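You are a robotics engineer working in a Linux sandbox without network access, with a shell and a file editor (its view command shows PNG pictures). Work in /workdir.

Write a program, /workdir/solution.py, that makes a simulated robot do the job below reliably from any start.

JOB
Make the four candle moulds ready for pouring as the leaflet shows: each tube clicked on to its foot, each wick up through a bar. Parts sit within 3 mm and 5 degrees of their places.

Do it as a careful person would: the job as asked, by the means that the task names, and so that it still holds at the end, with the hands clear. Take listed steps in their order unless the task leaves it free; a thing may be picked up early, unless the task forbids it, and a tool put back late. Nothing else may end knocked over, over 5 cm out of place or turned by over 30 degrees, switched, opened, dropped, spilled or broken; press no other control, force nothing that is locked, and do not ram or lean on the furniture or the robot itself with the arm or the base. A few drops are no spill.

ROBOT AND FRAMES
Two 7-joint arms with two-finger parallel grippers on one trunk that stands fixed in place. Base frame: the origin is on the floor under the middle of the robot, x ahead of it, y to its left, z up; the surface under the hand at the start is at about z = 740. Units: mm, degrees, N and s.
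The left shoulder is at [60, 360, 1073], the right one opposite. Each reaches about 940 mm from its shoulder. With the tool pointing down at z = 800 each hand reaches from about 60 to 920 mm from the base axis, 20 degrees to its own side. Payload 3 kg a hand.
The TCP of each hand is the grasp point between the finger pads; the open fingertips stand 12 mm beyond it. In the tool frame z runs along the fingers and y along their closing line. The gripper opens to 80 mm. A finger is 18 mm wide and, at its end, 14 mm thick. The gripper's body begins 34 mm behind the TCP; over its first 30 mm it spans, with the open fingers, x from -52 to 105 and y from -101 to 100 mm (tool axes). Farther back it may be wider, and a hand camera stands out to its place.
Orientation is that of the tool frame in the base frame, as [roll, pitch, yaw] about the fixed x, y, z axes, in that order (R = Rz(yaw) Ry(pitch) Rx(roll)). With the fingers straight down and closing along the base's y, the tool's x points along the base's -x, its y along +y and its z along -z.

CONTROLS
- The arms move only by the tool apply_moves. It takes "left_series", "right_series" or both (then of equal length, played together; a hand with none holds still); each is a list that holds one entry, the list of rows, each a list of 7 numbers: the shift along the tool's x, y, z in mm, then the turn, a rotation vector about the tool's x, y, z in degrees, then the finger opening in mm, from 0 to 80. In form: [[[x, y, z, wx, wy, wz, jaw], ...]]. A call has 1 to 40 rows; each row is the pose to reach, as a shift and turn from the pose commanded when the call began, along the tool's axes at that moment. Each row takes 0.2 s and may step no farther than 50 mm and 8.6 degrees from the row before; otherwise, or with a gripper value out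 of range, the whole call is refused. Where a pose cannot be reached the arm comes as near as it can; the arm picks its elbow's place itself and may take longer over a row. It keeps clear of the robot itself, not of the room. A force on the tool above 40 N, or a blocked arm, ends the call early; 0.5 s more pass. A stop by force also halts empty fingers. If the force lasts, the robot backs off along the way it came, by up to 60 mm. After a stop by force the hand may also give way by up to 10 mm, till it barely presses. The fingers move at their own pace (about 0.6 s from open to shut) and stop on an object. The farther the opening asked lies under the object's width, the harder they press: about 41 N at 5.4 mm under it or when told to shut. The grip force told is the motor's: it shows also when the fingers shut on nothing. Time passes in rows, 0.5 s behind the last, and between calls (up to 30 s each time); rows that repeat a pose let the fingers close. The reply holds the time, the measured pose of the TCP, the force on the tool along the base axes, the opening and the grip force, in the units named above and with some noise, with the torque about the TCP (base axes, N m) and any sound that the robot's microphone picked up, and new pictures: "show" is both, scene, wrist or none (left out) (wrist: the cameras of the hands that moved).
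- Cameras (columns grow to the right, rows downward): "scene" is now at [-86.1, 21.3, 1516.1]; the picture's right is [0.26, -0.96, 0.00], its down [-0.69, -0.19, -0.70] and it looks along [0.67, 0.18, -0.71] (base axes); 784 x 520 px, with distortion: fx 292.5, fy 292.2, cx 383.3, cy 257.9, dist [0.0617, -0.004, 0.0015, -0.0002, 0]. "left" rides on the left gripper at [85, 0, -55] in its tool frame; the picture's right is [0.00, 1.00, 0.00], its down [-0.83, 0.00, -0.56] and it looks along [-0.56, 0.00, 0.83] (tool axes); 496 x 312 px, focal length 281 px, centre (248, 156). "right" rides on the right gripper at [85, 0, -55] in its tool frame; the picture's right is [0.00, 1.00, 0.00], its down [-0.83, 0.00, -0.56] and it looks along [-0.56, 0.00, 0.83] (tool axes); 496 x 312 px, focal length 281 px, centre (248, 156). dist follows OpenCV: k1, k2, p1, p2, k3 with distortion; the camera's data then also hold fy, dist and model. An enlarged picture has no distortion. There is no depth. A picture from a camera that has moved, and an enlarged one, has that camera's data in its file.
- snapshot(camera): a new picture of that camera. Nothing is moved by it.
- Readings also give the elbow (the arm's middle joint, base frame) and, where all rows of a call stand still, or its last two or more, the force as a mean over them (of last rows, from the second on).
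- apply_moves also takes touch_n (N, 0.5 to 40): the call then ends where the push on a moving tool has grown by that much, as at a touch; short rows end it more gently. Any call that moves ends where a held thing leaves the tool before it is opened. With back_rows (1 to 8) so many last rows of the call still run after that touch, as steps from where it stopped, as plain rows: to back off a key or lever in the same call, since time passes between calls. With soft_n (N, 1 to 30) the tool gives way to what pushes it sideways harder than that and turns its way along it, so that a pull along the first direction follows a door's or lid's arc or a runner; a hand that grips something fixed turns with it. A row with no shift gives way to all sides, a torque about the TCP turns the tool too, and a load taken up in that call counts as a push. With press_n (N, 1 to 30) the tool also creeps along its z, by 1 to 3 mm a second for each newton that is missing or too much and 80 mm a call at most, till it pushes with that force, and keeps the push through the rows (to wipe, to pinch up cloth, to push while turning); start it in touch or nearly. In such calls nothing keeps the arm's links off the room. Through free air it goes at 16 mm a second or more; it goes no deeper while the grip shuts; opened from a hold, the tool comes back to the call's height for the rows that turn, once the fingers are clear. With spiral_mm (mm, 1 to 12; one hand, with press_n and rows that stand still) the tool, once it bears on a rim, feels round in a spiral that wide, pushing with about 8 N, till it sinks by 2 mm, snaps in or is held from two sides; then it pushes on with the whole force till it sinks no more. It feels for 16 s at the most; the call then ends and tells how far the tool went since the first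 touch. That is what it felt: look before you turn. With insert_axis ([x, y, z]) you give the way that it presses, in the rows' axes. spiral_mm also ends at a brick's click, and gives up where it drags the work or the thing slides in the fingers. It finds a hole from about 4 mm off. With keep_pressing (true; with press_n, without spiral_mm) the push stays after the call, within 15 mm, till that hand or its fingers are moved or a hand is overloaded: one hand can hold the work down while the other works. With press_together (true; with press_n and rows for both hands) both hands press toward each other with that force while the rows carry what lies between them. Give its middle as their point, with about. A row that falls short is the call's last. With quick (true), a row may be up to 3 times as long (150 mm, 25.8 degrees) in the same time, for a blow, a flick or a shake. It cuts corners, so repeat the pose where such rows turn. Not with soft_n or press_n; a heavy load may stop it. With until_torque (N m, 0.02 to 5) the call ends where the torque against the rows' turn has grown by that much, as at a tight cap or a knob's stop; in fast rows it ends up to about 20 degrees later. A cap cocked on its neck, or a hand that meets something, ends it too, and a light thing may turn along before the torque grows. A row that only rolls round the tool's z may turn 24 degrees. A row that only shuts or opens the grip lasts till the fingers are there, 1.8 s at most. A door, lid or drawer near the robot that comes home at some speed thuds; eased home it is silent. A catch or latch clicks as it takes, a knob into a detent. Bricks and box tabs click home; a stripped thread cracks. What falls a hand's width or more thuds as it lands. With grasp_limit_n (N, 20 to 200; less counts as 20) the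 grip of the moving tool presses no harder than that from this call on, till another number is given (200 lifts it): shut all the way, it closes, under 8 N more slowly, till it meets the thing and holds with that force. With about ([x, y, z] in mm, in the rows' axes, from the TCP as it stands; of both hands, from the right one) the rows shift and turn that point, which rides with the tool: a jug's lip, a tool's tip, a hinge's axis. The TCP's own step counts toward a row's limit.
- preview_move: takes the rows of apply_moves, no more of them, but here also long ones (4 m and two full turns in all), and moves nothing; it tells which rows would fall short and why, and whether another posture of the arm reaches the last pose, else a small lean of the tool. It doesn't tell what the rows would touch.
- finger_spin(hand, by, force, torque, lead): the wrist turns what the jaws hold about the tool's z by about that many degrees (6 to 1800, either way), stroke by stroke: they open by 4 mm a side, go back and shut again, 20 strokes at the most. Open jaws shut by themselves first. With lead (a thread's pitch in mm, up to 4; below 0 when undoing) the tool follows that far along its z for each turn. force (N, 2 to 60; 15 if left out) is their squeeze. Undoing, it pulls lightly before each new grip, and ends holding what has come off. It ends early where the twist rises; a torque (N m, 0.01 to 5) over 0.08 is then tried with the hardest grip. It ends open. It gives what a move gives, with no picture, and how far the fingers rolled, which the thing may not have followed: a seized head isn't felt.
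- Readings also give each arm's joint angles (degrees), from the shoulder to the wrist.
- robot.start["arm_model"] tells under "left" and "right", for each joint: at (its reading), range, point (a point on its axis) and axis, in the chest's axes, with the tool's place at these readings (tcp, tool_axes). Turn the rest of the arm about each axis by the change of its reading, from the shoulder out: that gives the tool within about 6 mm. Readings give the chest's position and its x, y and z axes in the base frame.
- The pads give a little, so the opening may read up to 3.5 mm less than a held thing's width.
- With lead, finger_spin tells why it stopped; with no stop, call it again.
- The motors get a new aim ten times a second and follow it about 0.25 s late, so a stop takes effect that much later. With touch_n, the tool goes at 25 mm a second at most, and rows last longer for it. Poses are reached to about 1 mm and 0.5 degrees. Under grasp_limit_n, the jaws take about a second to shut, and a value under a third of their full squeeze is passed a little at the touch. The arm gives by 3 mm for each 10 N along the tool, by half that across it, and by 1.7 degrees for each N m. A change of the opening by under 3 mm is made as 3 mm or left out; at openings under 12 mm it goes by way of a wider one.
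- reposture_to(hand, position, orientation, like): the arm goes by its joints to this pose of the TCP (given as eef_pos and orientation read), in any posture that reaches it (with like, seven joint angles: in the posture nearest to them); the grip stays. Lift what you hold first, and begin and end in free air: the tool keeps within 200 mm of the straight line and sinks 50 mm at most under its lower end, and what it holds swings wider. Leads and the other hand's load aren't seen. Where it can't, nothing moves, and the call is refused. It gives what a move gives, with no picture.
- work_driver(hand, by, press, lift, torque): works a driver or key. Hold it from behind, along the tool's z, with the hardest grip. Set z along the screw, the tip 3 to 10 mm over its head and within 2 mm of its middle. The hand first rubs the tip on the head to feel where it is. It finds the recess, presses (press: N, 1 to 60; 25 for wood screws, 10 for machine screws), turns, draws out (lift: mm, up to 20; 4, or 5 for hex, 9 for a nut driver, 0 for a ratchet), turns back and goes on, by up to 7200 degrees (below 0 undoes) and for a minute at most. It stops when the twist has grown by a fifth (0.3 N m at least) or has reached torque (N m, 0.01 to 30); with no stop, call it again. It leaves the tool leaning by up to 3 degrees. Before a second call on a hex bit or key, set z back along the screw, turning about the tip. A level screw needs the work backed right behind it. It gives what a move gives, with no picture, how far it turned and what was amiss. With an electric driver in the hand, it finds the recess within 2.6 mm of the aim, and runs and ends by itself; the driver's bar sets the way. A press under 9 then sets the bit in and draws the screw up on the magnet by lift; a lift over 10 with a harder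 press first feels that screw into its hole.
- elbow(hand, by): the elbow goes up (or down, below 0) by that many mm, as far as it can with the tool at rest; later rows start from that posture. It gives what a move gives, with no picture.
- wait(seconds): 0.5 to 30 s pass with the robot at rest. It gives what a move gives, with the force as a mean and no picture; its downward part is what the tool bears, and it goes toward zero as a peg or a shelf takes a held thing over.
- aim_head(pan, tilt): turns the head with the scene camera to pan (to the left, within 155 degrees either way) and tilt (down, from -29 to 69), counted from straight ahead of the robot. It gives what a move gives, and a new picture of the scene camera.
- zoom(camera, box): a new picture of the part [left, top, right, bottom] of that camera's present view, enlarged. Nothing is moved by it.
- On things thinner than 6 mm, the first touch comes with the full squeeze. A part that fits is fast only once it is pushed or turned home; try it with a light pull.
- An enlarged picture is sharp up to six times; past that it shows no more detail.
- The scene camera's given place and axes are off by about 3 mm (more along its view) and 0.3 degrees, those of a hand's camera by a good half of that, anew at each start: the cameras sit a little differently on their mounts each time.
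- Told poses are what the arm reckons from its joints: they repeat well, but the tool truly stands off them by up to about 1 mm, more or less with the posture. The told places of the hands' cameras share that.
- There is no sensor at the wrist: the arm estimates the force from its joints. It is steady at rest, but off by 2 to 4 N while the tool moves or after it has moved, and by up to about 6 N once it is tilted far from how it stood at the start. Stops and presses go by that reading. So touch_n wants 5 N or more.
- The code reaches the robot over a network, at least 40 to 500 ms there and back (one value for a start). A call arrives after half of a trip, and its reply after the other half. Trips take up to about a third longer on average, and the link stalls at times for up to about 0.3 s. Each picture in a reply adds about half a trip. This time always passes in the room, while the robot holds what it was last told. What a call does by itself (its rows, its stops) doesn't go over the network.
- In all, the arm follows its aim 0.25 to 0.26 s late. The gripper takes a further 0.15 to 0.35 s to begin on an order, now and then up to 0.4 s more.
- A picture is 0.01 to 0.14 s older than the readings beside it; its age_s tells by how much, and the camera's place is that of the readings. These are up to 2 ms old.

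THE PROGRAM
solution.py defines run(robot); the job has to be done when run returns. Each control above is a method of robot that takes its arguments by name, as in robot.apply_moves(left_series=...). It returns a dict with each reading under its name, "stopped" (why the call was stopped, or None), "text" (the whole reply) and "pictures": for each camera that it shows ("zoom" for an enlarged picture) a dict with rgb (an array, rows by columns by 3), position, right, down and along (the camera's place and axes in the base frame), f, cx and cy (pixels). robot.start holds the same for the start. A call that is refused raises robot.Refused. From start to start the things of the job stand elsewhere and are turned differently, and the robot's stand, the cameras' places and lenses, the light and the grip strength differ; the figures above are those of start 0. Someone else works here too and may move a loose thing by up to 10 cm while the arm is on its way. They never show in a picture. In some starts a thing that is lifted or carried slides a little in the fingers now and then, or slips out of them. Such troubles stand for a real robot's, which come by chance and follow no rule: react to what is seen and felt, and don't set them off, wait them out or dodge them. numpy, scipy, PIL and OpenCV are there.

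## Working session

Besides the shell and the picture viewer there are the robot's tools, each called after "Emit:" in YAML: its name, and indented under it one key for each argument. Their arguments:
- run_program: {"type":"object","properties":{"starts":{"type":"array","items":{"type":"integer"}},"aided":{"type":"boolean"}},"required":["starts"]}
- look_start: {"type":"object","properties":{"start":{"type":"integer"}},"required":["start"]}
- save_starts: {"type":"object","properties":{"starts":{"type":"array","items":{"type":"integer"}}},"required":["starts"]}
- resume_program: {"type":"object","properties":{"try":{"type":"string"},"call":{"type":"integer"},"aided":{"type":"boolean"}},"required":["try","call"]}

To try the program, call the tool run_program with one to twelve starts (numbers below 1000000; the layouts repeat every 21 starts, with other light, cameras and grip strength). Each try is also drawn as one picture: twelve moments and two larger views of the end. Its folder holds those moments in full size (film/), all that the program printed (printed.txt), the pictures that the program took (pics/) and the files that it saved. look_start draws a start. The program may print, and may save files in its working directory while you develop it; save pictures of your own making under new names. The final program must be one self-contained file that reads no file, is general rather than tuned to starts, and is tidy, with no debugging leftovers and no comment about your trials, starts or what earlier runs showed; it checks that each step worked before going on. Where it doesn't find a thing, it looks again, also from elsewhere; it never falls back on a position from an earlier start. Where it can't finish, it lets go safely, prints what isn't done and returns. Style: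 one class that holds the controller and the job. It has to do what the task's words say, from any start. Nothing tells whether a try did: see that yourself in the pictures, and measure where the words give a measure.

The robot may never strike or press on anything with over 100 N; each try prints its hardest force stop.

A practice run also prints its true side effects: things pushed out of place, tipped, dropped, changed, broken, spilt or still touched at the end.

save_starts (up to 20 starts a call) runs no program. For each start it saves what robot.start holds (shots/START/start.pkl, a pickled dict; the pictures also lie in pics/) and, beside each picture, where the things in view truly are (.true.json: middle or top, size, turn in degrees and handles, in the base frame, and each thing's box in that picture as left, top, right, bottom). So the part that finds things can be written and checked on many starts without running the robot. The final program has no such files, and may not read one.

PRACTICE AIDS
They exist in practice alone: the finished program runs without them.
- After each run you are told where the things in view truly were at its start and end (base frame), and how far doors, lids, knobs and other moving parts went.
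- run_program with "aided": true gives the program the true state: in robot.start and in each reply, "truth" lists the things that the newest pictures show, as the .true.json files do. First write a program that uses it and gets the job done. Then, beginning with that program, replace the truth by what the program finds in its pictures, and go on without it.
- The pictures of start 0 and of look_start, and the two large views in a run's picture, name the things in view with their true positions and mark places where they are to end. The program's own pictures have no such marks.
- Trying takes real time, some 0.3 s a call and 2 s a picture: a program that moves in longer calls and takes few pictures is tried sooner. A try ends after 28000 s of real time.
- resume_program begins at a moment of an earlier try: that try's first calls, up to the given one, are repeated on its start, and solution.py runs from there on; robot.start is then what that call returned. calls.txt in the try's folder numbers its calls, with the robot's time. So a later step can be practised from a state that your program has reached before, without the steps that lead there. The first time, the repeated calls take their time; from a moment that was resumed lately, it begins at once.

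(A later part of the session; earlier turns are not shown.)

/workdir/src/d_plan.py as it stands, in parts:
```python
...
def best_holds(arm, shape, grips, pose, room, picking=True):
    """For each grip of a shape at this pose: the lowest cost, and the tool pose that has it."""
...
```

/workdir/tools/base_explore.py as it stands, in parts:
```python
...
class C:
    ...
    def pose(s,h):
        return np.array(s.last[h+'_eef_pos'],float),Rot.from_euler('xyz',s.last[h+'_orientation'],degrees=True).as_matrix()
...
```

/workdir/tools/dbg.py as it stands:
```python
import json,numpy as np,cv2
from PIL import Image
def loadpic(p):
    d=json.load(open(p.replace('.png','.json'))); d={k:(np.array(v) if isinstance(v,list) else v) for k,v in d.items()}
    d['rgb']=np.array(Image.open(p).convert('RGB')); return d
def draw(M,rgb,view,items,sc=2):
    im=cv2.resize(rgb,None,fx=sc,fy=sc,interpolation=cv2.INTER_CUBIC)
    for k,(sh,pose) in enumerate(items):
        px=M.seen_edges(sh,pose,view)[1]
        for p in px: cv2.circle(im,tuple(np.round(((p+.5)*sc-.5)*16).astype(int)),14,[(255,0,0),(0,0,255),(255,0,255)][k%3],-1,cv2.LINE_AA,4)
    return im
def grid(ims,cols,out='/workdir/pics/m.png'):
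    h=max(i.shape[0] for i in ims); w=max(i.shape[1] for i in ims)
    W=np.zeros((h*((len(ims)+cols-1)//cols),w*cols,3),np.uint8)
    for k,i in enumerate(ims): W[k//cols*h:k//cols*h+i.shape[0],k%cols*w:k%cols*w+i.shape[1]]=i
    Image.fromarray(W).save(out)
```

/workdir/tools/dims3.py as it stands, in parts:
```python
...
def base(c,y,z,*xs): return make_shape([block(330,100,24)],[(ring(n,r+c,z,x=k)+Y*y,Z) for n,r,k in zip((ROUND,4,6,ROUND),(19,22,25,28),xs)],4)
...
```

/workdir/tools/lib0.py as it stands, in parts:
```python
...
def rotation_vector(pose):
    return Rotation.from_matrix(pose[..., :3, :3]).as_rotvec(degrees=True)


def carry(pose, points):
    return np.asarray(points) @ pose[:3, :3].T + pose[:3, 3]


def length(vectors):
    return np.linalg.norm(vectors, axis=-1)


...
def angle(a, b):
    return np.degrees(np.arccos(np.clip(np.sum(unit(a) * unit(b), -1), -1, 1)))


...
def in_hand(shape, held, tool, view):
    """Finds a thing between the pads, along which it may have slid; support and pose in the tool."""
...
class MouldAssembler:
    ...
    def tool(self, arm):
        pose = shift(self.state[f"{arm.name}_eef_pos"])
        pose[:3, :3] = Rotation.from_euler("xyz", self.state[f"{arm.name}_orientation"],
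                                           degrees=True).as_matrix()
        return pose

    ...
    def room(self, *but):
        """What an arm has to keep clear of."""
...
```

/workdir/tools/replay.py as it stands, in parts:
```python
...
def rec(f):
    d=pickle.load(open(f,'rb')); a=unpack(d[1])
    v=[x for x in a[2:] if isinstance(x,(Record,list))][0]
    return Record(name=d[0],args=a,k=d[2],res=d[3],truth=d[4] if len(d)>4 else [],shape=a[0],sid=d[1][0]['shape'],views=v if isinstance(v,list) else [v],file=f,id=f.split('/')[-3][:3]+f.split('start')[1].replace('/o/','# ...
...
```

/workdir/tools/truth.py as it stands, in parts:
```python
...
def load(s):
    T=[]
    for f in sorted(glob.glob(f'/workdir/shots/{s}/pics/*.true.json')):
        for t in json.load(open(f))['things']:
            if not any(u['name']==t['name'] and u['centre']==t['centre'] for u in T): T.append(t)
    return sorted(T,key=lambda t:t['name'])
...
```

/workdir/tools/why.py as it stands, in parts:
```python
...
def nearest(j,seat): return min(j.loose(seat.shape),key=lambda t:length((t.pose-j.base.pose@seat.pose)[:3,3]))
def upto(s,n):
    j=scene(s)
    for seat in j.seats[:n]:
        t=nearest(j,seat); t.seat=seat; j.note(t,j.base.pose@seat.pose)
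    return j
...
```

View /tmp/m.png

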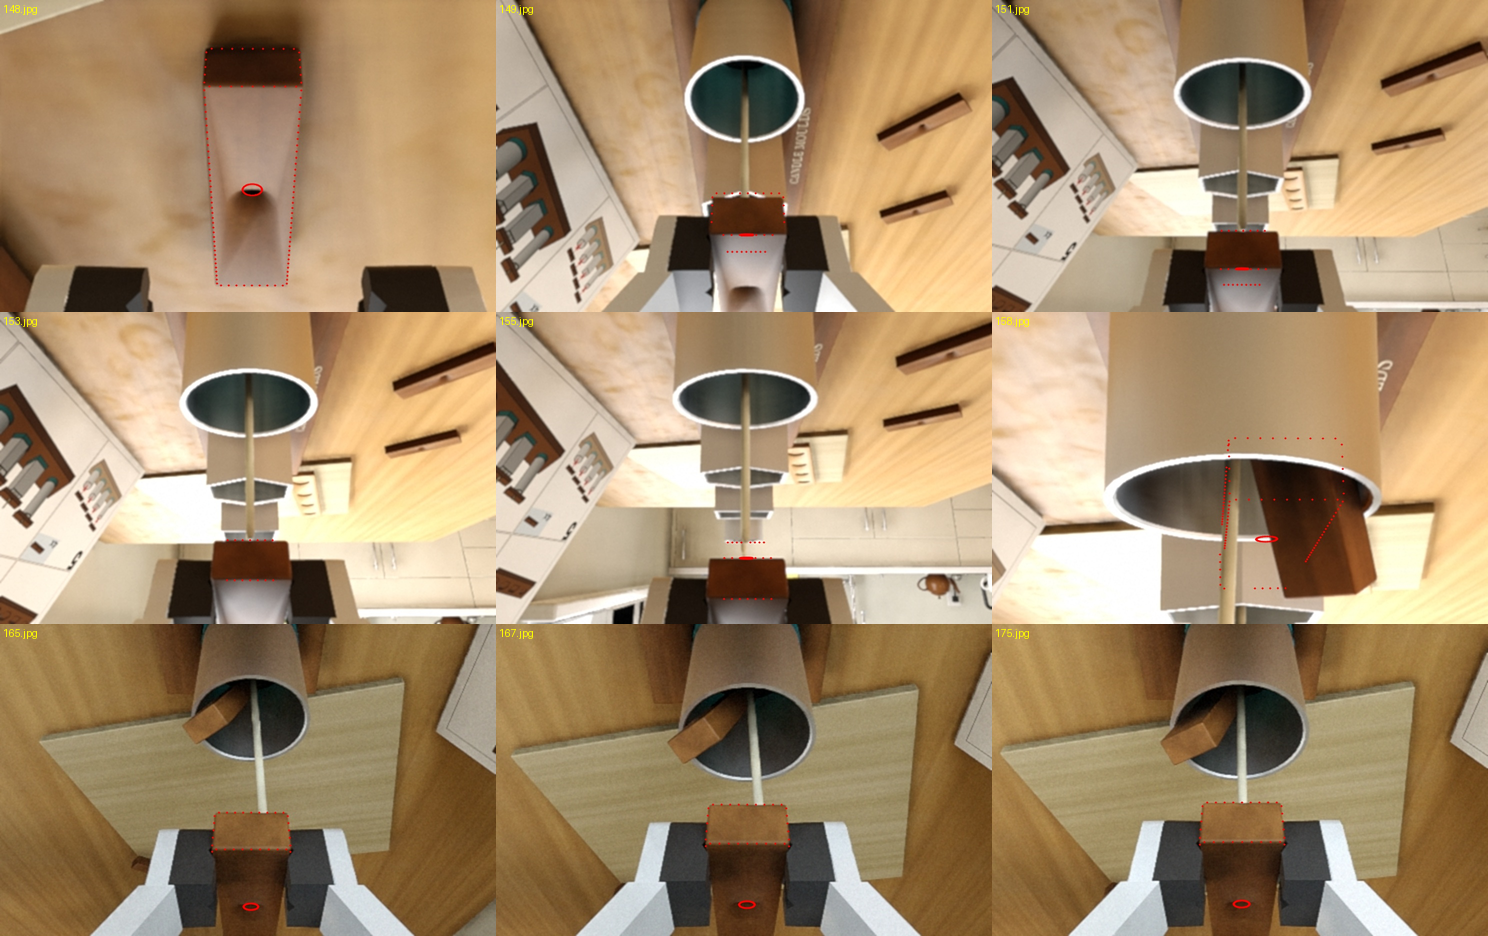

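```bash
cd /workdir && cat > tools/inh.py <<'E'
from replay import *
from multiprocessing import Pool
def job(f):
    d=pickle.load(open(f,'rb'))
    if d[0]!='in_hand': return
    r=rec(f); sh,held,tool,view=r.args
    c=[t for t in r.truth if t['name'].split()[-1]==sh.kind]
    if not c: return
    t=min(c,key=lambda t:length(t['centre']-(tool@held)[:3,3]))
    true=carry(inv(tool),t['centre'])-held[:3,3]
    if length(true)>14: return
    s,H=in_hand(sh,held,tool,view)
    return r.id,sh.kind,s,held[:3,3],true,t['tilt'],angle((tool@held)[:3,2],Z),(H-held)[:3,3],rotation_vector(H@inv(held))
if __name__=='__main__':
    with Pool(2) as p: R=[x for x in p.map(job,sorted(glob.glob('/workdir/runs/'+sys.argv[1]+'/o/*.pkl')),20) if x]
    np.set_printoptions(precision=1)
    for k in ('foot','wick','tube','bar'):
        S=[x for x in R if x[1]==k]; print(k,len(S),np.percentile([x[2]*100 for x in S],[0,5,50]),'rms',np.sqrt(np.mean([(x[7]-x[4])**2 for x in S],0)))
    for x in R:
        dt=abs(min(x[5],180-x[5])-min(x[6],180-x[6]))
        if length(x[4])>3.2 or dt>2 or length(x[7])>1.5 or length(x[8])>2 or x[2]<.47: print(x[0],x[1],'%.2f'%x[2],'held',x[3][[0,2]].round(),'TRUE',x[4],'%.0f'%dt,'FIT',x[7],'%.0f'%x[8][1])
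E
cd tools && timeout 550 python inh.py '01[45678]*' | tail -70
```

```text
016s16#131  bar 0.78 held [-1.  9.] TRUE [ 0.2  0.3 -0.5] 0 FIT [ 0.7 -0.2 -1.5] 2
016s16#140  bar 0.82 held [-0. 11.] TRUE [ 4.5 -0.1 -3.5] 0 FIT [ 1.2 -0.  -1.2] 0
016s16#149  bar 0.65 held [ 1. 12.] TRUE [ 1.4 -0.4 -4.5] 0 FIT [ 1.4 -0.2 -4.4] 1
016s5#071  wick 0.76 held [ 0. 35.] TRUE [ 2.3 -0.8 -2.3] 0 FIT [ 0.  -0.1 -0. ] 0
016s5#118  bar 0.83 held [-8.  9.] TRUE [-1.6 -0.   3.8] 19 FIT [-0.7 -0.3  3. ] 16
016s5#121  bar 0.61 held [-25.  14.] TRUE [-2.  -0.9  0.9] 0 FIT [ 4.6 -0.  13.6] 22
016s5#123  bar 0.53 held [-26.  15.] TRUE [-1.  -1.2  0.2] 0 FIT [ 0.7  0.2 -3. ] -3
016s5#130  bar 0.57 held [-25.  15.] TRUE [ 0.  -0.7 -0.4] 1 FIT [ 0.5  0.4 -3.2] -3
016s5#132  bar 0.51 held [-25.  14.] TRUE [-0.1 -1.1 -0.3] 1 FIT [ 0.8 -0.1 -3.1] -3
016s5#140  bar 0.58 held [-0.  9.] TRUE [0.  0.3 0.7] 3 FIT [ 0.2 -0.1  0.1] -0
016s5#162  bar 0.82 held [-28.   4.] TRUE [ 1.2  1.  -1. ] 0 FIT [ 2.2  0.  -2.6] -1
017s13#215  tube 0.64 held [-17.  25.] TRUE [-2.  -0.4  0.3] 0 FIT [-0.8 -0.7  0.1] -0
017s13#359  foot 0.78 held [-2.  9.] TRUE [-1.1 -0.8  5.3] 2 FIT [-1.2 -0.2  5. ] 2
017s13#387  foot 0.76 held [-1.  9.] TRUE [-2.   0.7  6.5] 4 FIT [-2.   0.4  6.1] 4
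017s20#102  tube 0.88 held [-16.  25.] TRUE [-0.4 -0.1 -0.4] 0 FIT [-0.5  0.3  0.4] 0
017s20#109  tube 0.80 held [14. 41.] TRUE [ 2.6  1.5 -1.1] 1 FIT [-0.4 -1.5  1.6] 1
017s20#111  tube 0.78 held [13. 42.] TRUE [ 2.9  3.2 -3.2] 0 FIT [ 0.1 -0.2 -0. ] -0
017s20#120  tube 0.70 held [34. 23.] TRUE [-3.1  0.2  6.8] 8 FIT [-5.5 -1.7  8.8] -10
017s20#122  tube 0.74 held [28. 32.] TRUE [ 1.9  2.7 -1.9] 0 FIT [ 0.1 -0.2  0.2] 0
017s20#124  tube 0.71 held [28. 32.] TRUE [ 2.8  2.5 -2.8] 0 FIT [ 0.1 -0.2 -0.2] 0
017s20#131  bar 0.63 held [-25.  13.] TRUE [-0.3 -0.2  0.7] 0 FIT [ 0.9  0.3 -2.6] -2
017s20#143  bar 0.61 held [-3. 10.] TRUE [ 0.9 -1.7  0. ] 0 FIT [-1.8 -1.3  3.7] 3
017s20#145  bar 0.84 held [-5. 14.] TRUE [ 2.2  0.2 -4.5] 0 FIT [ 0.8 -0.4 -1.4] 2
017s20#147  bar 0.77 held [-4. 12.] TRUE [ 1.6  0.2 -2.9] 2 FIT [-0.1 -0.1  0. ] 0
017s20#167  bar 0.66 held [3. 7.] TRUE [-1.7  2.1  0.8] 3 FIT [-4.1 -0.7  3.1] -2
017s20#169  bar 0.70 held [-1. 10.] TRUE [ 2.2  2.2 -1.9] 1 FIT [ 0.1 -0.4  0.1] 0
017s20#177  bar 0.53 held [1. 9.] TRUE [ 1.2  0.8 -0.4] 0 FIT [-1.3 -1.1  2.2] 1
017s20#179  bar 0.46 held [-0. 12.] TRUE [ 2.8  1.9 -3.7] 1 FIT [-0.1 -0.1 -0.1] 1
017s20#181  bar 0.49 held [-1.  9.] TRUE [ 3.2  2.3 -1.3] 2 FIT [ 0.2 -0.1  0.1] -0
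017s3#114  bar 0.40 held [-25.  14.] TRUE [-0.7 -0.5 -0. ] 0 FIT [-0.  -0.3 -0.2] -0
017s3#116  bar 0.55 held [-26.  14.] TRUE [-0.4 -0.6 -0. ] 0 FIT [ 1.3 -0.6 -2.7] -2
017s3#118  bar 0.56 held [-25.  12.] TRUE [-1.3  0.2  2.4] 3 FIT [-0.   0.  -0.1] 0
017s3#149  bar 0.46 held [-26.   9.] TRUE [-1.1  0.1 -0.1] 0 FIT [-0.3  0.4 -2. ] -2
018s13#029  foot 0.78 held [0. 8.] TRUE [-0.3  0.1  4.8] 0 FIT [-0.1  0.   4.2] 0
018s13#111  bar 0.84 held [-5. 13.] TRUE [-0.4 -0.8 -0. ] 0 FIT [ 0.8 -0.5 -0.6] 3
018s13#115  bar 0.62 held [-26.  15.] TRUE [-0.5  0.1  0.3] 0 FIT [ 1.4 -0.  -3.2] -2
018s13#117  bar 0.61 held [-24.  11.] TRUE [-1.8  0.6  3.6] 2 FIT [-0.   0.4 -0. ] -0
018s13#119  bar 0.54 held [-24.  11.] TRUE [-1.9 -0.5  3.2] 1 FIT [-0.1 -0.1 -0.2] -1
018s13#121  bar 0.54 held [-24.  11.] TRUE [-2.  -0.7  3.5] 2 FIT [-0.2  0.1 -0.3] -0
018s13#123  bar 0.51 held [-24.  11.] TRUE [-1.8 -0.2  3.6] 2 FIT [ 0.  -0.1 -0. ] -0
018s13#125  bar 0.55 held [-24.  11.] TRUE [-1.5 -0.9  3.6] 2 FIT [ 0.  -0.1  0. ] -0
018s5#031  foot 0.81 held [0. 8.] TRUE [-0.6 -0.8  3.9] 0 FIT [ 0.1 -0.2  3.7] 0
018s5#055  wick 0.71 held [ 9. 40.] TRUE [ 4.7 -0.  11.9] 5 FIT [1.4 0.1 8.6] -1
018s5#143  bar 0.50 held [-26.  15.] TRUE [-0.3 -0.4  0.5] 0 FIT [ 1.1 -0.  -2.9] -3
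018s5#145  bar 0.55 held [-25.  12.] TRUE [-1.9  0.2  3.6] 3 FIT [ 0.1 -0.1  0.2] 0
018s5#165  bar 0.48 held [-25.  15.] TRUE [-0.7 -0.9  0.4] 0 FIT [-0.4  0.2 -2.4] -3
018s5#167  bar 0.47 held [-25.  12.] TRUE [-1.1 -1.1  2.6] 4 FIT [ 0.1 -0.1  0.2] 0
018s5#189  bar 0.75 held [-0.  9.] TRUE [-0.9 -0.8  2.1] 1 FIT [ 0.1 -0.3  1.8] 1
018s7#013  foot 0.92 held [-5.  8.] TRUE [-1.9 -0.2  2.3] 2 FIT [-1.2  0.1  1.5] -3
018s7#101  tube 0.79 held [17. 25.] TRUE [ 1.6 -0.4 -0. ] 0 FIT [ 0.9 -0.1 -0.3] 1
018s7#126  tube 0.80 held [-14.  41.] TRUE [-2.2 -0.4  5.3] 1 FIT [-2.5  0.   5. ] -1
018s7#149  bar 0.59 held [-25.  14.] TRUE [ 1.7 -0.2 -1.4] 0 FIT [ 5.5  0.1 12.3] 21
018s7#165  bar 0.58 held [-26.  14.] TRUE [ 1.3 -0.4 -0.7] 0 FIT [ 2.3 -0.  -4. ] -3
018s7#167  bar 0.52 held [-23.  10.] TRUE [-0.5 -0.3  3. ] 3 FIT [ 0.  -0.   0.1] -0
018s7#169  bar 0.51 held [-23.  10.] TRUE [-1.  -0.2  3.2] 3 FIT [-0.   0.1 -0.1] 0
018s7#171  bar 0.49 held [-24.  10.] TRUE [-1.  -0.2  2.7] 3 FIT [-0.   0.1  0. ] 0
018s7#173  bar 0.53 held [-24.  10.] TRUE [-1.  -0.6  3. ] 3 FIT [ 0.   0.1 -0. ] 0
018s7#175  bar 0.55 held [-24.  10.] TRUE [-0.4 -0.6  3.2] 3 FIT [ 0.  -0.   0.2] -0
018s7#177  bar 0.48 held [-24.  10.] TRUE [ 0.1 -0.6  3.4] 3 FIT [-0.  -0.2 -0. ] -0
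018s7#183  bar 0.76 held [-22.  19.] TRUE [ 0.6  0.7 -1.3] 0 FIT [-0.   0.1  6.6] 10
018s7#185  bar 0.75 held [-22.  26.] TRUE [ 1.  -0.1 -7.7] 10 FIT [ 0. -0.  0.] -0
018s7#199  bar 0.74 held [-23.  19.] TRUE [ 1.7  0.  -0.9] 1 FIT [ 0.9 -0.   6.7] 11
018s7#201  bar 0.78 held [-22.  26.] TRUE [-0.   0.2 -8. ] 10 FIT [-0.1  0.  -0.1] -0
018s9#038  foot 0.77 held [0. 9.] TRUE [ 1.4 -0.3  5.6] 1 FIT [ 0.6 -0.1  6.9] 0
018s9#090  tube 0.89 held [-17.  25.] TRUE [ 0.5  0.  -0.4] 0 FIT [ 1.2 -0.7 -1.3] 0
018s9#097  tube 0.79 held [20. 37.] TRUE [ 0.5  0.9 -1.5] 1 FIT [ 0.9  0.3 -2. ] -0
018s9#114  tube 0.89 held [ 6. 32.] TRUE [ 0.8  0.1 -1.7] 0 FIT [ 1.3 -0.3 -2.1] -0
018s9#135  bar 0.85 held [-2. 10.] TRUE [-0.1 -0.4 -1.5] 0 FIT [ 0.4  0.3 -1.1] 2
018s9#145  bar 0.79 held [-7. 18.] TRUE [ 2.1 -0.1 -2.1] 2 FIT [ 2.6 -0.4 -1.7] 2
018s9#147  bar 0.78 held [-5. 16.] TRUE [-0.5  0.1 -0.4] 3 FIT [-0.2  0.1 -0.2] 0
```

```bash
cd /workdir && sed -n 1,101p src/b_parts.py; sed -n 115,160p src/b_parts.py; grep -n -A32 '^def make_shape' src/a_head.py
```

```text
# ---------------------------------------------------------------------------- the set

# name: sides, half width of the foot, place of the socket along the base, height of the tube
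MOULDS = {"wide": (ROUND, 28, 123, 62), "hexagon": (6, 25, 39, 72),
          "square": (4, 22, -43, 82), "slim": (ROUND, 19, -123, 96)}
SOCKET_Y = 5.0       # the row of sockets lies off the base's middle line
SOCKET_FLOOR = 4.0   # over the base's middle
SHOULDER = 17.5      # where the tube rests, over the foot's bottom
RECESS_FLOOR = 22.0  # where the wick's tab rests, over the foot's bottom
LEANS = range(-170, 181, 10)
FAR_LEANS = range(-50, -20, 5)  # for things at the end of the reach
FLIP = turn(X * 180)


def spins(sides):
    """The turns about z that leave an outline as it is."""
    return [turn(Z * a) for a in np.arange(0, 360, 15 if sides == ROUND else 360 / sides)]


def rest(shape, tilt, period):
    """A way to lie on the level z = 0, and the turn after which that looks the same."""
    pose = turn(tilt)
    return shift(0, 0, -bottom(shape, pose)) @ pose, period


def grip(point, lean, width, cost=0.0, across=0, skew=0):
    """The tool in a part's frame: pads on the point, leaning about their closing line.

    across turns that line about the part's z; skew about its x, which only does for lying parts.
    """
    tool = turn(Z * across) @ shift(point) @ turn(X * skew) @ turn(Y * lean) @ FLIP
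    span = width + abs(skew) * 0.7
    return Record(tool=tool @ shift(0, 0, -3), cost=cost, skew=skew, width=width,
                  least=max(width - 4.5, 0.4), most=span + 2.5,
                  ajar=min(max(span + 6, 15), 80), wide=min(span + 12, 80))


def fingertip(lean, side):
    """The open hand with the tip of one finger on the origin, and the other a little higher."""
    tool = turn(X * 8 * side) @ turn(Y * lean) @ FLIP
    tips = carry(tool, list(product((-8, 8), (-52, -42, 42, 52), [12])))
    lowest = tips[tips[:, 2] < tips[:, 2].min() + 3]
    return Record(tool=shift(-lowest.mean(0)) @ tool, cost=0, skew=0, width=80, wide=80, ajar=80)


def pad_reach(lean):
    """How far a leaning pad reaches below its middle."""
    return 3 + 6 * (abs(np.sin(np.radians(lean))) + abs(np.cos(np.radians(lean))))


def foot_shape(sides, radius):
    shoulder = SHOULDER - 13.5
    spigot = prism(sides, radius - 3.2, shoulder, 11.6) + [ring(sides, radius - 4.8, 13.5)]
    shape = make_shape("foot", sides, [prism(sides, radius, -13.5, shoulder), spigot],
                       [(ring(ROUND, 12.1, 13.5), Z)])
    shape.twins = spins(sides)
    shape.rests = [rest(shape, X * 0, 360 / sides)]
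    shape.odd_rests = [rest(shape, X * 90, 360), rest(shape, X * 180, 360 / sides),
                       rest(shape, X * 25, 360)]
    shape.grips = [grip(Z * (pad_reach(a) - 3.8), a, 2 * radius) for a in LEANS if abs(a) <= 50]
    shape.grips += [grip(Z * -5, a, 2 * radius, 1.5) for a in LEANS if a % 20 == 0]
    shape.grips += [grip((-short, 0, pad_reach(a) - 8), a, 2 * radius, short / 3)
                    for short in (6, 11, 18)[:2 + (sides == 4)] for a in FAR_LEANS]
    if sides != ROUND:
        shape.grips += [grip((-6, 0, pad_reach(a) - 8), a, 2 * radius / np.cos(np.pi / sides), 5,
                             180 / sides) for a in FAR_LEANS]
    return shape


def tube_shape(sides, radius, height):
    top = height / 2
    mouths = [(ring(sides, radius - 2.22, s * top), s * Z) for s in (1, -1)]
    shape = make_shape("tube", sides, [prism(sides, radius, -top, top)], mouths)
    shape.twins = spins(sides) + [FLIP @ spin for spin in spins(sides)]
    shape.rests = [rest(shape, X * 0, 360 / sides)]
    shape.odd_rests = [rest(shape, X * 90, 180)]
    shape.grips = [grip(Z * (top - depth), a, 2 * radius, cost)
                   for depth, cost in ((18, 0), (9, 0.4), (1, 1.2)) for a in LEANS if abs(a) <= 70]
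    shape.grips += [grip((5 * np.sign(a), 0, top - 8), a, 2 * radius, 2)
                    for a in LEANS if 40 <= abs(a) <= 70]
    shape.grips += [grip((3, 0, top - 14), a, 2 * radius, 6, skew=skew)
                    for a in (45, 55) for skew in (-30, 30)]
    if sides == 6:  # by two edges, since in the row no flat leaves room for the hand
        shape.grips += [grip(Z * (top - 8), a, 2.31 * radius, 1, 30) for a in (-48, -38, 38, 48)]
    return shape


def wick_shape():
    collar = [ring(ROUND, 3.05, -53.6), ring(ROUND, 2.5, -47.5)]
    rod = prism(ROUND, 1.6, -47.5, 53) + [ring(ROUND, 0.8, 55)]
    shape = make_shape("wick", ROUND, [prism(ROUND, 10.1, -55, -53.6), collar, rod], spacing=1.5)
    shape.twins = spins(ROUND)
    shape.rests = [(shift(0, 0, 57), 9)]
    shape.odd_rests = [rest(shape, X * 94.5, 360)]
    shape.grips = [grip(Z * 32, a, 3.2) for a in LEANS if abs(a) <= 50]
    shape.grips += [grip((6 * np.sign(a), 0, -15), a, 3.2, 1.5)
                    for a in LEANS if 50 <= abs(a) <= 70]
    return shape




def make_seats():
    """The parts' places on the base, in the order of the leaflet.

    entry: the height from which a part has to come straight down; lead: the height at which it
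    meets the part below; play: the height under which it can't be resting on a rim.
    """
    wick, bar, moulds = wick_shape(), bar_shape(), []
    wick_top = RECESS_FLOOR + 110 - SHOULDER
    for name, (sides, radius, x, height) in MOULDS.items():
        parts = ((foot_shape(sides, radius), 13.5, 8, 8, 3),
                 (wick, RECESS_FLOOR + 55, 5, 5, 2.5),
                 (tube_shape(sides, radius - 0.78, height), SHOULDER + height / 2, wick_top, 10, 5),
                 (bar, SHOULDER + height + 5, wick_top - height, wick_top - height, 3))
        mould = []
        for shape, z, entry, lead, play in parts:
            mould.append(Record(name=f"{shape.kind} of the {name} mould", shape=shape, tries=0,
                                pose=shift(x, SOCKET_Y, SOCKET_FLOOR + z), entry=entry, lead=lead,
                                play=play, below=list(mould)))
        moulds.append(mould)
    return [seat for step in zip(*moulds) for seat in step]


def finger_edges():
    """Edges of the open fingers that their hand's camera sees, in the tool's axes."""
    lines = np.array([[(8.8, 49.6, -4), (8.8, 49.6, 7)], [(8.8, 54.5, -4), (8.8, 54.5, 7)],
                      [(8.8, 41, 9.58), (8.8, 53, 9.58)], [(7, 48.42, -5.8), (-7, 48.42, -5.8)],
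                      [(-8.5, 41, -5.8), (-8.5, 47, -5.8)]])
    edges = [edge_samples(*line * (1, side, 1), X, X, 0.5) for line in lines for side in (1, -1)]
    return Record(kind="fingers", sides=4, hulls=[], edges=np.vstack(edges))


FINGER_EDGES = finger_edges()
TOUCHES = Record(twins=spins(ROUND),
                 grips=[fingertip(*way) for way in product((-45, -35, -20, 0, 25), (1, -1))])
FINGER = make_shape("finger", 4, [block(20, 17, 46)])
BASE = make_shape("base", 4, [block(330, 100, 24)],
                  [(ring(sides, radius + 0.55, 10.7, x=x) + Y * SOCKET_Y, Z)
                   for sides, radius, x, _ in MOULDS.values()], spacing=4)
BASE.rests, BASE.twins = [rest(BASE, X * 0, 360)], spins(1)
BOARD = make_shape("board", 4, [block(290, 250, 8)], spacing=6)
BOARD.rests = [rest(BOARD, X * 0, 180)]
LEAFLET = make_shape("leaflet", 4, [block(300, 422, 3)], spacing=10)
LEAFLET.rests = [rest(LEAFLET, Y * -59, 80)]

87:def make_shape(kind, sides, bodies, marks=(), spacing=2.5):
88-    """A shape of convex bodies (stacks of rings), with marks (ring, normal) on their ends."""
89-    edges, hulls, cloud = [], [], []
90-    for rings in map(np.array, bodies):
91-        levels = len(rings)
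92-        ahead = np.roll(rings, -1, 1)
93-        walls = unit(np.cross(ahead[:-1] - rings[:-1], rings[1:] - rings[:-1]))
94-        faces = np.concatenate([[[-Z] * sides], walls, [[Z] * sides]])
95-        for j, i in product(range(levels), range(sides)):
96-            if i % max(1, int(0.6 * spacing / length(ahead[j, i] - rings[j, i]))) == 0:
97-                edges += edge_samples(rings[j, i], ahead[j, i], faces[j, i], faces[j + 1, i],
98-                                      spacing)
99-            if j + 1 < levels:
100-                edges += edge_samples(rings[j, i], rings[j + 1, i], walls[j, i - 1],
101-                                      walls[j, i], spacing, sides == ROUND)
102-        planes = np.dstack([walls, np.sum(walls * rings[:-1], -1)]).reshape(-1, 4)
103-        hulls.append(np.vstack([planes, [*-Z, -rings[0, 0, 2]], [*Z, rings[-1, 0, 2]]]))
104-        cloud.append(surface_points(rings, hulls[-1]))
105-    for corners, normal in marks:
106-        for a, b in zip(corners, np.roll(corners, -1, 0)):
107-            edges += edge_samples(a, b, normal, normal, spacing)
108-    corners = np.vstack([np.reshape(rings, (-1, 3)) for rings in bodies])
109-    cloud = np.vstack([corners, np.array(edges)[:, :3], *cloud])
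110-    cloud = cloud[np.unique(np.round(cloud / (4 + spacing / 2)), axis=0, return_index=True)[1]]
111-    return Record(kind=kind, sides=sides, edges=np.array(edges), hulls=hulls, cloud=cloud,
112-                  corners=corners, radius=length(corners).max(), odd_rests=[])
113-
114-
115-def surface_points(rings, hull):
116-    """Points of a grid through a convex body that lie just under its surface."""
117-    low, high = rings.min((0, 1)), rings.max((0, 1))
118-    grid = np.meshgrid(*(np.linspace(a, b, int((b - a) / 6) + 2) for a, b in zip(low, high)))
119-    points = np.stack(grid, -1).reshape(-1, 3)
```

```bash
cd /workdir && cat src/d_plan.py | sed -n 1,150p; cat tools/why.py
```

```text
# ---------------------------------------------------------------------------- planning

DOWN = turn(Y * 180)
FINGER_BOXES = 3  # the first rows of hand_boxes
BALL = 60         # radius of the balls round the forearm


def make_arm(start, name):
    """An arm's joints in the base frame, and what the program keeps track of for it."""
    model = {key: np.array(value, float) for key, value in start["arm_model"][name].items()}
    chest, tool = shift(start["chest position"]), shift(model["tcp"])
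    chest[:3, :3], tool[:3, :3] = np.transpose(start["chest axes"]), model["tool_axes"].T
    return Record(name=name, side=1 if name == "left" else -1, at=model["at"],
                  limits=model["range"].T, points=carry(chest, model["point"]),
                  axes=model["axis"] @ chest[:3, :3].T, home=chest @ tool,
                  opening=80.0, load=None, lens=np.eye(4))


def poses_along(stations, step):
    """Poses on straight lines through the stations, in steps that the arm accepts."""
    poses = []
    for a, b in zip(stations, stations[1:]):
        count = int(np.ceil(np.max(np.divide(apart(a, b), (step, 6)))))
        way, twist = (b - a)[:3, 3], rotation_vector(b @ inv(a))
        poses += [shift(k * way) @ turned(a, k * twist) for k in np.linspace(0, 1, count + 1)[1:]]
    return poses


def linkage(arm, joints):
    """Points on the joints' axes, those axes and the tool's pose, for rows of joint angles."""
    frame, step = np.eye(4), np.tile(np.eye(4), (len(joints), 1, 1))
    points, axes = [], []
    for change, point, axis in zip((joints - arm.at).T, arm.points, arm.axes):
        step[:, :3, :3] = Rotation.from_rotvec(np.outer(change, axis), degrees=True).as_matrix()
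        step[:, :3, 3] = point - step[:, :3, :3] @ point
        frame = frame @ step
        points.append(frame[:, :3, :3] @ point + frame[:, :3, 3])
        axes.append(frame[:, :3, :3] @ axis)
    return np.stack(points, 1), np.stack(axes, 1), frame @ arm.home


def postures(arm, tools):
    """How awkward each tool pose is (inf if it is out of reach), and its joint angles."""
    strain, angles = np.full(len(tools), np.inf), np.zeros((len(tools), 7))
    lean = swing(-Z, tools[:, :3, 2])
    across = Rotation.from_rotvec(-lean, degrees=True).apply(tools[:, :3, 1])
    wrist = tools[:, :3, 3] - 207 * tools[:, :3, 2] - arm.points[0]
    bearing = np.degrees(np.arctan2(wrist[:, 1], wrist[:, 0]))
    roll = arm.side * (np.degrees(np.arctan2(-across[:, 0], across[:, 1])) - bearing)
    near = (length(lean) < 85) & (length(wrist) < 808)
    if not near.any():
        return strain, angles
    goals, joints = tools[near], np.tile([0.0, 30, 0, 95, 0, 55, 0], (near.sum(), 1))
    joints[:, 0], joints[:, 6] = -arm.side * bearing[near], (roll[near] + 225) % 360 - 225
    easy = arm.limits + [[25], [-25]]
    easy[:, 2] = 0  # the elbow stays up unless another joint nears its end
    for damping in np.geomspace(0.02, 1e-5, 16):
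        points, axes, tool = linkage(arm, joints)
        error = np.hstack([np.degrees(goals[:, :3, 3] - tool[:, :3, 3]) / 300,
                           rotation_vector(goals @ inv(tool))])
        rates = np.dstack([np.cross(axes, tool[:, None, :3, 3] - points) / 300, axes])
        relief = (np.clip(joints, *easy) - joints) * (1, 1, 0.1, 1, 1, 1, 1.5)
        step = np.linalg.solve(rates @ rates.transpose(0, 2, 1) + damping * np.eye(7),
                               rates @ error[..., None] + damping * relief[..., None])[..., 0]
        joints += step / np.maximum(1, length(step) / 30)[:, None]
    slack = np.minimum(joints - arm.limits[0], arm.limits[1] - joints).min(1)
    spare = 719 - length(points[:, 4] - arm.points[0])
    cost = ((length(lean[near]) / 45) ** 2 + (joints[:, 6] / 250) ** 2 + (joints[:, 2] / 40) ** 2
            + 3 * np.maximum(1 - slack / 30, 0) + 3 * np.maximum(1 - spare / 40, 0) ** 2
            + np.maximum(1 - joints[:, 5] / 15, 0))
    strain[near] = np.where((length(error) < 0.2) & (slack > 8) & (spare > 3), cost, np.inf)
    angles[near] = joints
    return strain, angles


def wrist_balls(arm, joints):
    """Middles of balls that enclose the wrist and the forearm, for rows of joint angles."""
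    points, axes, _ = linkage(arm, joints)
    places = [(0, 0), (60, 0), (130, 0), (200, 0), (260, 0), (0, -70), (60, -65), (130, -55)]
    return points[:, 4:5] + arm.side * np.array(places) @ axes[:, 4:6]


def hand_boxes(opening):
    """Lowest and highest corners of boxes round one half of the hand, in the tool's axes."""
    y = opening / 2
    return np.array([[(-9, y, 3), (9, y + 15, 12)], [(-10, y, -9), (10, y + 20, 3)],
                     [(-11, y, -34), (11, y + 27, -9)], [(-21, 0, -58), (21, 103, -34)],
                     [(-32, 0, -105), (32, 103, -58)], [(-53, 0, -85), (-20, 18, -44)],
                     [(73, 0, -84), (100, 15, -47)], [(100, 0, -84), (110, 15, -55)],
                     [(20, 0, -115), (100, 12, -75)], [(-50, 0, -290), (50, 50, -105)],
                     [(-25, 0, -150), (25, 95, -105)]])


def lowest_point(tool, opening, load):
    """The height down to which the hand and its load (points in the tool's axes) reach."""
    return min(box_floors(tool, hand_boxes(opening), Z).min(), carry(tool, load)[:, 2].min())


def box_floors(tool, boxes, up):
    """How far each of the hand's boxes, or its mirror image, reaches against a direction."""
    x, y, z = up @ tool[:3, :3]
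    return (boxes * (x, -abs(y), z)).min(1).sum(1) + up @ tool[:3, 3]


def clearance(tool, opening, balls, room):
    """The gap between the arm and the room; the fingertips alone may come close from above."""
    boxes = hand_boxes(opening)
    floors = box_floors(tool, boxes, Z)
    tips = floors[:FINGER_BOXES].min() - 0.5
    if tips < room.table:
        return 0.0
    points = room.points[room.points[:, 2] > min(tips, floors[FINGER_BOXES:].min() - 25)]
    local = (points - tool[:3, 3]) @ tool[:3, :3]
    local[:, 1] = np.abs(local[:, 1])
    near = np.all((local > (-78, -1, -300)) & (local < (135, 128, 37)), 1)
    outside = np.maximum(boxes[:, 0] - local[near, None], local[near, None] - boxes[:, 1])
    gaps = length(np.maximum(outside, 0))
    gaps[points[near, 2] < tips, :FINGER_BOXES] = np.inf
    high = points[points[:, 2] > balls[:, 2].min() - BALL - 25]
    return min(gaps.min(initial=25), floors[FINGER_BOXES:].min() - room.table,
               box_floors(tool, boxes, room.wall[:3]).min() - room.wall[3],
               length(high[:, None] - balls).min(initial=np.inf) - BALL,
               balls[:, 2].min() - BALL - room.table)


def ways_out(tool, picking):
    """Shifts of the tool that have to be clear: up and, for picking, back along the fingers."""
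    return [*np.outer((0, 25, 55, 110), Z), *np.outer((-25, -55, -95) * picking, tool[:3, 2])]


def best_holds(arm, shape, grips, pose, room, picking=True):
    """For each grip of a shape at this pose: the lowest cost, and the tool pose that has it."""
    tools = pose @ np.array(shape.twins) @ np.array([g.tool for g in grips])[:, None]
    strain, joints = postures(arm, tools.reshape(-1, 4, 4))
    strain = strain.reshape(tools.shape[:2])
    usable = np.isfinite(strain)
    if usable.any():
        outside = tools[usable] @ shift(0, 0, -95) if picking else shift(110 * Z) @ tools[usable]
        strain[usable] = np.maximum(strain[usable], postures(arm, outside)[0])
    balls = wrist_balls(arm, joints).reshape(*strain.shape, -1, 3)
    costs, chosen = np.full(len(tools), np.inf), tools[:, 0].copy()
    for i, hold in enumerate(grips):
        if hold.skew and abs(pose[2, 2]) > 0.5:
            continue
        opening = hold.wide if picking else hold.ajar
        for k in np.argsort(strain[i]):
            tool, gap, cost = tools[i, k], np.inf, strain[i, k]
            for way in ways_out(tool, picking) if cost < costs[i] else ():
                gap = min(gap, clearance(shift(way) @ tool, opening, balls[i, k] + way, room))
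import sys; sys.path.insert(0,'/workdir/tools')
from mock import *
np.set_printoptions(precision=1,suppress=True,linewidth=250)
def nearest(j,seat): return min(j.loose(seat.shape),key=lambda t:length((t.pose-j.base.pose@seat.pose)[:3,3]))
def upto(s,n):
    j=scene(s)
    for seat in j.seats[:n]:
        t=nearest(j,seat); t.seat=seat; j.note(t,j.base.pose@seat.pose)
    return j
if __name__=='__main__':
  for a in sys.argv[1:]:
    s,n=map(int,a.split(':')); j=upto(s,n); seat=j.seats[n]; sh=seat.shape; t=nearest(j,seat); room=j.room(t)
    arm=min(j.arms,key=lambda a:length(t.pose[:2,3]-a.points[0,:2])); d=t.pose[:2,3]-arm.points[0,:2]
    tools=t.pose@np.array(sh.twins)@np.array([g.tool for g in sh.grips])[:,None]
    st=postures(arm,tools.reshape(-1,4,4))[0]
    print(s,seat.name,t.pose[:3,3],'d%.0f bearing%.0f'%(length(d),np.degrees(np.arctan2(d[1],d[0]))),'x',t.pose[:3,0],'z',t.pose[:3,2],'reach',np.isfinite(st).sum(),'clear',np.isfinite(best_holds(arm,sh,sh.grips,t.pose,room,True)[0]).sum(),
      'near',[(o.shape.kind,int(length(carry(o.pose,o.shape.cloud)[:,None]-carry(t.pose,sh.cloud[::5])).min())) for o in j.known(t) if o.shape is not BOARD and length(carry(o.pose,o.shape.cloud)-t.pose[:3,3]).min()<90])
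```

```bash
cd /workdir/tools && sed -n 150,172p ../src/d_plan.py && cat > bargrips.py <<'E'
from why import *
for s in map(int,sys.argv[1:]):
  for n in range(12,16):
    j=upto(s,n); seat=j.seats[n]; sh=seat.shape; t=nearest(j,seat); room=j.room(t)
    for arm in j.arms:
        c,T=best_holds(arm,sh,sh.grips,j.base.pose@seat.pose,room,False)
        out=[]
        for g,ci in zip(sh.grips,c):
            if np.isfinite(ci):
                eye=carry(g.tool,[85,0,-55]); out.append((ci+g.cost,'%s%.0f/%.0f v%.0f:%.1f'%('W' if g.width>50 else '',g.tool[0,3],np.degrees(np.arcsin(g.tool[2,0])),angle(eye,Z),ci+g.cost),angle(eye,Z)))
        out.sort(); print(s,seat.name[11:15],arm.name[0],len(out),'|',' '.join(o[1] for o in out[:2]),'| v<45:',' '.join([o[1] for o in out if o[2]<45][:4]))
E
python bargrips.py 7 20
```

```text
                gap = min(gap, clearance(shift(way) @ tool, opening, balls[i, k] + way, room))
                cost = strain[i, k] + max(14 / gap - 1, 0) if gap > 2 else np.inf
                if cost >= costs[i]:
                    break
            if cost < costs[i]:
                costs[i], chosen[i] = cost, tool
    return costs, chosen


def cheapest(arms, grips, first, second):
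    """The best move between two places, given each arm's best holds at both."""
    costs = np.array([a[0] + b[0] + [g.cost for g in grips] for a, b in zip(first, second)])
    side, index = np.unravel_index(costs.argmin(), costs.shape)
    return Record(cost=costs.min(), arm=arms[side], grip=grips[index], seat=None, drag=False,
                  pick=first[side][1][index], place=second[side][1][index])


def gaps_along(arm, tools, room, joints=None):
    """The clearance at each tool pose; -inf where it is out of reach."""
    strain, joints = postures(arm, np.array(tools)) if joints is None else (0, joints)
    gaps = [clearance(tool, arm.grip.ajar if arm.load else arm.opening, balls, room)
            for tool, balls in zip(tools, wrist_balls(arm, joints))]
    return np.where(np.isfinite(strain), gaps, -np.inf)
7 wide l 5 | 28/-10 v68:1.1 15/-20 v74:1.6 | v<45: -27/0 v42:5.4
7 wide r 34 | 28/-20 v75:1.0 28/-10 v68:1.2 | v<45: -16/40 v7:1.6 -29/40 v0:1.6 -2/40 v15:1.7 -28/30 v10:1.8
7 hexa l 35 | 28/-10 v68:0.8 15/-10 v66:1.0 | v<45: -1/20 v33:1.6 -1/10 v43:1.6 -27/0 v42:1.7 -15/10 v37:1.8
7 hexa r 12 | 16/-30 v82:2.6 28/-30 v83:2.7 | v<45: -1/30 v24:5.6 12/40 v21:6.5 -1/30 v23:7.0 12/30 v30:7.2
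7 squa l 42 | 0/0 v53:0.4 -1/10 v43:0.5 | v<45: -1/10 v43:0.5 -1/20 v33:0.6 -15/10 v37:0.7 -27/0 v42:0.8
7 squa r 0 |  | v<45: 
7 slim l 90 | 0/0 v53:0.5 -1/10 v43:0.5 | v<45: -1/10 v43:0.5 -1/20 v33:0.6 -15/10 v37:0.8 -27/0 v42:0.8
7 slim r 0 |  | v<45: 
20 wide l 8 | -28/10 v31:0.9 28/-10 v68:1.0 | v<45: -28/10 v31:0.9 -27/0 v42:2.0 -15/20 v27:2.4 -28/20 v20:2.8
20 wide r 0 |  | v<45: 
20 hexa l 39 | 28/-10 v68:0.8 -1/20 v33:0.8 | v<45: -1/20 v33:0.8 -15/10 v37:1.0 -1/10 v43:1.2 -27/0 v42:1.5
20 hexa r 13 | 15/-20 v74:1.3 -1/20 v33:2.0 | v<45: -1/20 v33:2.0 -28/10 v31:3.5 12/30 v30:3.6 -1/20 v33:3.8
20 squa l 50 | 0/0 v53:0.4 -1/10 v43:0.4 | v<45: -1/10 v43:0.4 -1/20 v33:0.6 -15/10 v37:0.7 -27/0 v42:0.7
20 squa r 49 | 1/-10 v62:0.4 0/0 v53:0.6 | v<45: -1/10 v43:0.9 -1/20 v33:1.0 -15/10 v37:1.2 -27/0 v42:1.2
20 slim l 85 | 0/0 v53:0.4 -1/10 v43:0.4 | v<45: -1/10 v43:0.4 -1/20 v33:0.6 -15/10 v37:0.7 -27/0 v42:0.7
20 slim r 82 | 0/0 v53:0.3 -1/10 v43:0.4 | v<45: -1/10 v43:0.4 -15/10 v37:0.7 -27/0 v42:0.7 -28/10 v31:0.7
```

```bash
cd /workdir && W=200 tools/sec 5 'wick of the wide' 1;  W=200 tools/sec 5 'bar of the wide' 1; W=200 tools/sec 9 'tube of the square' 1
```

```text
== wick of the wide mould t205 call 149 cpu25
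 plan left cost8.1 RELAY w74 pick [863 159 756 20 10 -185] place [401 -1 756 20 0 1] 3.0s
 identify bar 0.87 [864 158.7 745.4] t0.0 y67.6 d[-0.3 0.5 0] r[0 0 -0.3] E[1 0.7 0.4] y-113 t0 #046
 plan left cost9.5 RELAY w74 pick [863 159 756 20 11 -185] place [401 -1 756 20 0 1] 3.1s
 settle bar 0.90 [864 158.7 745.4] t0.0 y67.6 d[0 0 0] r[0 0 0] E[1 0.7 0.4] y-113 t0 #047
 fit bar 0.92 [863.9 158.7 745.4] t0.0 y67.6 d[0 0 0] r[0 0 0] E[0.9 0.7 0.4] y-113 t0 #048
 c157 l 13 T12} at [863.7 159.2 755.4] d[0.7 0.1 -0.4] r[0 -0.1 -0.1] F [-0.5 1.8 0.2] gap 79.5 
 c158 l 2 at [863.7 159.2 755.2] d[0 0 -0.2] r[0 0 0] F [-0.4 1.8 0.2] gap 73.1 
 in_hand bar 0.87 [400.5 -0.5 771.2] t0.9 y-135.1 d[0 0.1 -0.3] r[-0.1 -0.9 0.1] E[0.5 0.5 0.2] y44 t0 #049
 c165 l 11 T7} at [400.2 -0.5 755.1] d[-0.1 -0.2 7.1] r[-0.3 -0.1 -0.1] F [0.5 -1.4 2.7] gap 73.1 part z745.6 TOUCH 
 height 0.2
 c166 l 2 at [400.1 -0.5 755.1] d[-0.1 0 0] r[0 0 0] F [0.8 -1.3 1.8] gap 79.9 
 plan left cost0.1 direct w3 pick [705 360 830 -10 -1 14] place [771 8 869 -10 0 -4] 0.6s
 identify wick 0.64 [706.6 364.7 806.5] t0.0 y-4.0 d[1.1 4.7 11] r[0 0 0] E[1.6 0.7 0.5] y-80 t0 #050
 plan left cost0.1 direct w3 pick [706 365 841 -10 0 -6] place [771 8 869 -10 0 -4] 0.6s
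 settle wick 0.66 [706.6 364.7 806.5] t0.0 y-4.0 d[0 0.1 0] r[0 0 0] E[1.6 0.7 0.5] y-80 t0 #051
 fit wick 0.69 [706.5 364.8 806.5] t0.0 y-4.0 d[0 0 0] r[0 0 0] E[1.5 0.8 0.5] y-80 t0 #052
 c175 l 13 T12} at [706.5 364.4 841] d[0.5 -0.4 -0.4] r[-0.1 -0.1 0] F [-0.7 0.7 0.6] gap 15.3 
 c176 l 2 at [706.5 364.4 841.1] d[0 0 0.1] r[0 0 0] F [-0.6 0.5 0.6] gap 2.7 
 in_hand wick 0.51 [770.8 8.2 853.1] t7.9 y-30.0 d[2.7 -0.3 5.6] r[0.3 8.3 -0.1] E[-0.2 1.2 13.1] y-109 t0 #053
 track group 0.83 [765 130.8 752.4] t0.0 y-89.7 d[-0.7 0.2 -0.1] r[0 0 0] E[0 0.8 0.4] y-90 t0 #054
 c182 l 3 at [767.4 9.2 890.9] d[0.3 -0.8 5.1] r[0 0.1 0.1] F [-1.9 1.3 7.1] gap 2.4 part z850.5 
 TEXT ["left joints allow a turn about the tool's z of: [230.0 -140.0]"]
 c183 l 2 at [767.6 9.7 890.7] d[0.5 -0.3 4.9] r[-0.3 -0.6 0.1] F [-1.9 0.6 12.4] gap 2.5 part z850.4 
 TEXT ["left joints allow a turn about the tool's z of: [230.0 -140.0]"]
!!! c149 wick of the wide mould: the left arm did not arrive (out of reach)
 at c183 None []
 c184 l 5 at [767.7 10.3 969.9] d[0.1 0.6 -10] r[0.3 0.7 0] F [-1.7 1.2 0.2] gap 2.5 part z929.5 
 TEXT ["left joints allow a turn about the tool's z of: [230.0 -140.0]"]
 in_hand wick 0.71 [482.1 -120.4 815.2] t0.8 y-15.0 d[1.4 0.1 8.6] r[-0.1 -0.7 0] E[2.1 -0.4 4.2] y-95 t5 #055
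 c190 l 12 T7} at [475.1 -119.6 849.1] d[-0.1 -0.9 8.5] r[0.1 -0.1 0] F [-0.4 1.1 0.6] gap 2.5 part z800.1 TOUCH 
 height 1.6
 c191 l 2 at [475.1 -119.6 849] d[0 0 -0.1] r[0 0 0] F [-0.3 0.9 -0.3] gap 15.5 
 stock c198 #056 
 stock c204 #057 
== bar of the wide mould t686 call 451 cpu70
 plan right cost7.1 RELAY w80 pick [765 -98 784 0 -2 -18] place [735 -106 784 0 -3 -17] 3.6s
 identify bar 0.72 [734.1 -64.3 751.3] t28.4 y18.9 d[0.4 1.5 -1.6] r[1 -2.3 -1.3] E[1.1 -0.3 0.3] y19 t28 #130
 plan right cost7.5 RELAY w80 pick [691 -53 781 0 1 -54] place [661 -61 781 0 2 -54] 3.8s
 settle bar 0.64 [733.9 -64.3 751.7] t28.6 y19.1 d[-0.2 0 0.3] r[-0.3 0.4 0.2] E[0.9 -0.3 0.7] y19 t28 #131
 fit bar 0.62 [733.7 -64.1 751.7] t28.6 y19.2 d[-0.2 0.2 0] r[0 0 0.1] E[0.7 -0.1 0.7] y19 t28 #132
 c463 r 15 T7} at [691 -52.2 768.9] d[0.5 0.3 1.7] r[-0.2 -0.1 0.1] F [-0.8 -2.0 6.1] gap 79.7 
!!! c451 bar of the wide mould: the fingertip does not meet it
 at c463 None []
 c464 r 7 at [689.7 -53.2 929] d[-1.3 -1 -1.2] r[0.2 0 0.1] F [1.6 -0.6 0.8] gap 79.9 
 stock c471 #133 bar[732 -56 745]t0
 stock c479 #134 
== tube of the square mould t424 call 296 cpu52
 plan right cost3.7 direct w42 pick [803 -125 830 -30 -3 11] place [719 175 857 -30 -8 58] 0.6s
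 identify tube 0.60 [804.8 -124.5 787.9] t0.6 y12.7 d[0 0.1 0] r[-0.1 0.6 0.6] E[0.8 0.5 -1.1] y-78 t0 #094
 plan right cost3.6 direct w42 pick [804 -125 831 -29 -3 9] place [719 175 857 -30 -8 58] 0.5s
 settle tube 0.58 [804.8 -124.4 787.9] t0.8 y12.7 d[0.1 0 0] r[-0.3 0.1 0] E[0.8 0.6 -1.1] y-78 t0 #095
 fit tube 0.58 [805 -124.4 787.9] t0.8 y12.6 d[0.1 0.1 0] r[0 0 -0.1] E[1 0.6 -1.1] y-78 t0 #096
 c304 r 13 T12} at [804.5 -124.7 830.3] d[0.5 -0.3 -0.2] r[-0.1 -0.1 0] F [-0.9 -0.1 3.0] gap 54.4 
 c305 r 2 at [804.5 -124.8 830.3] d[0 -0.1 0] r[-0.1 0 0] F [-1.0 0.1 3.4] gap 41.9 
 in_hand tube 0.79 [718.4 175.5 950.2] t0.4 y-1.1 d[0.9 0.3 -2] r[0.2 -0.2 0.5] E[-0.6 -0.5 0.2] y-91 t1 #097
 track group 0.69 [715.4 130 751.2] t0.0 y-90.2 d[0.5 -1.6 0.4] r[0 0 -0.1] E[0.4 0 -0.8] y-90 t0 #098
 in_hand tube 0.77 [720.2 173 830.2] t0.3 y0.0 d[0.1 -0.3 0.1] r[-0.1 0 -0.1] E[0.2 0 0.2] y-90 t0 #099
 track group 0.39 [715.7 129.7 751.2] t0.0 y-90.2 d[0.3 -0.3 0.3] r[0 0 0] E[0.7 -0.3 -0.8] y-90 t0 #100
!!! c296 tube of the square mould: its seat is not where it was
 at c315 None []
 in_hand tube 0.78 [438.9 159.1 807.3] t0.4 y135.0 d[0 0 0.2] r[0 0.2 0] E[0.9 0.1 0.3] y45 t1 #101
 c321 r 12 T7} at [439.2 160.3 823] d[-0.2 0.1 5.6] r[0 0.2 0.1] F [2.6 -0.1 -0.8] gap 41.9 part z781.6 TOUCH 
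 height -1.3
 c322 r 2 at [439.2 160.3 823] d[0 0 0] r[0 0 -0.1] F [2.6 0.3 -1.0] gap 47.9 
 stock c332 #102 
 stock c338 #103 
```

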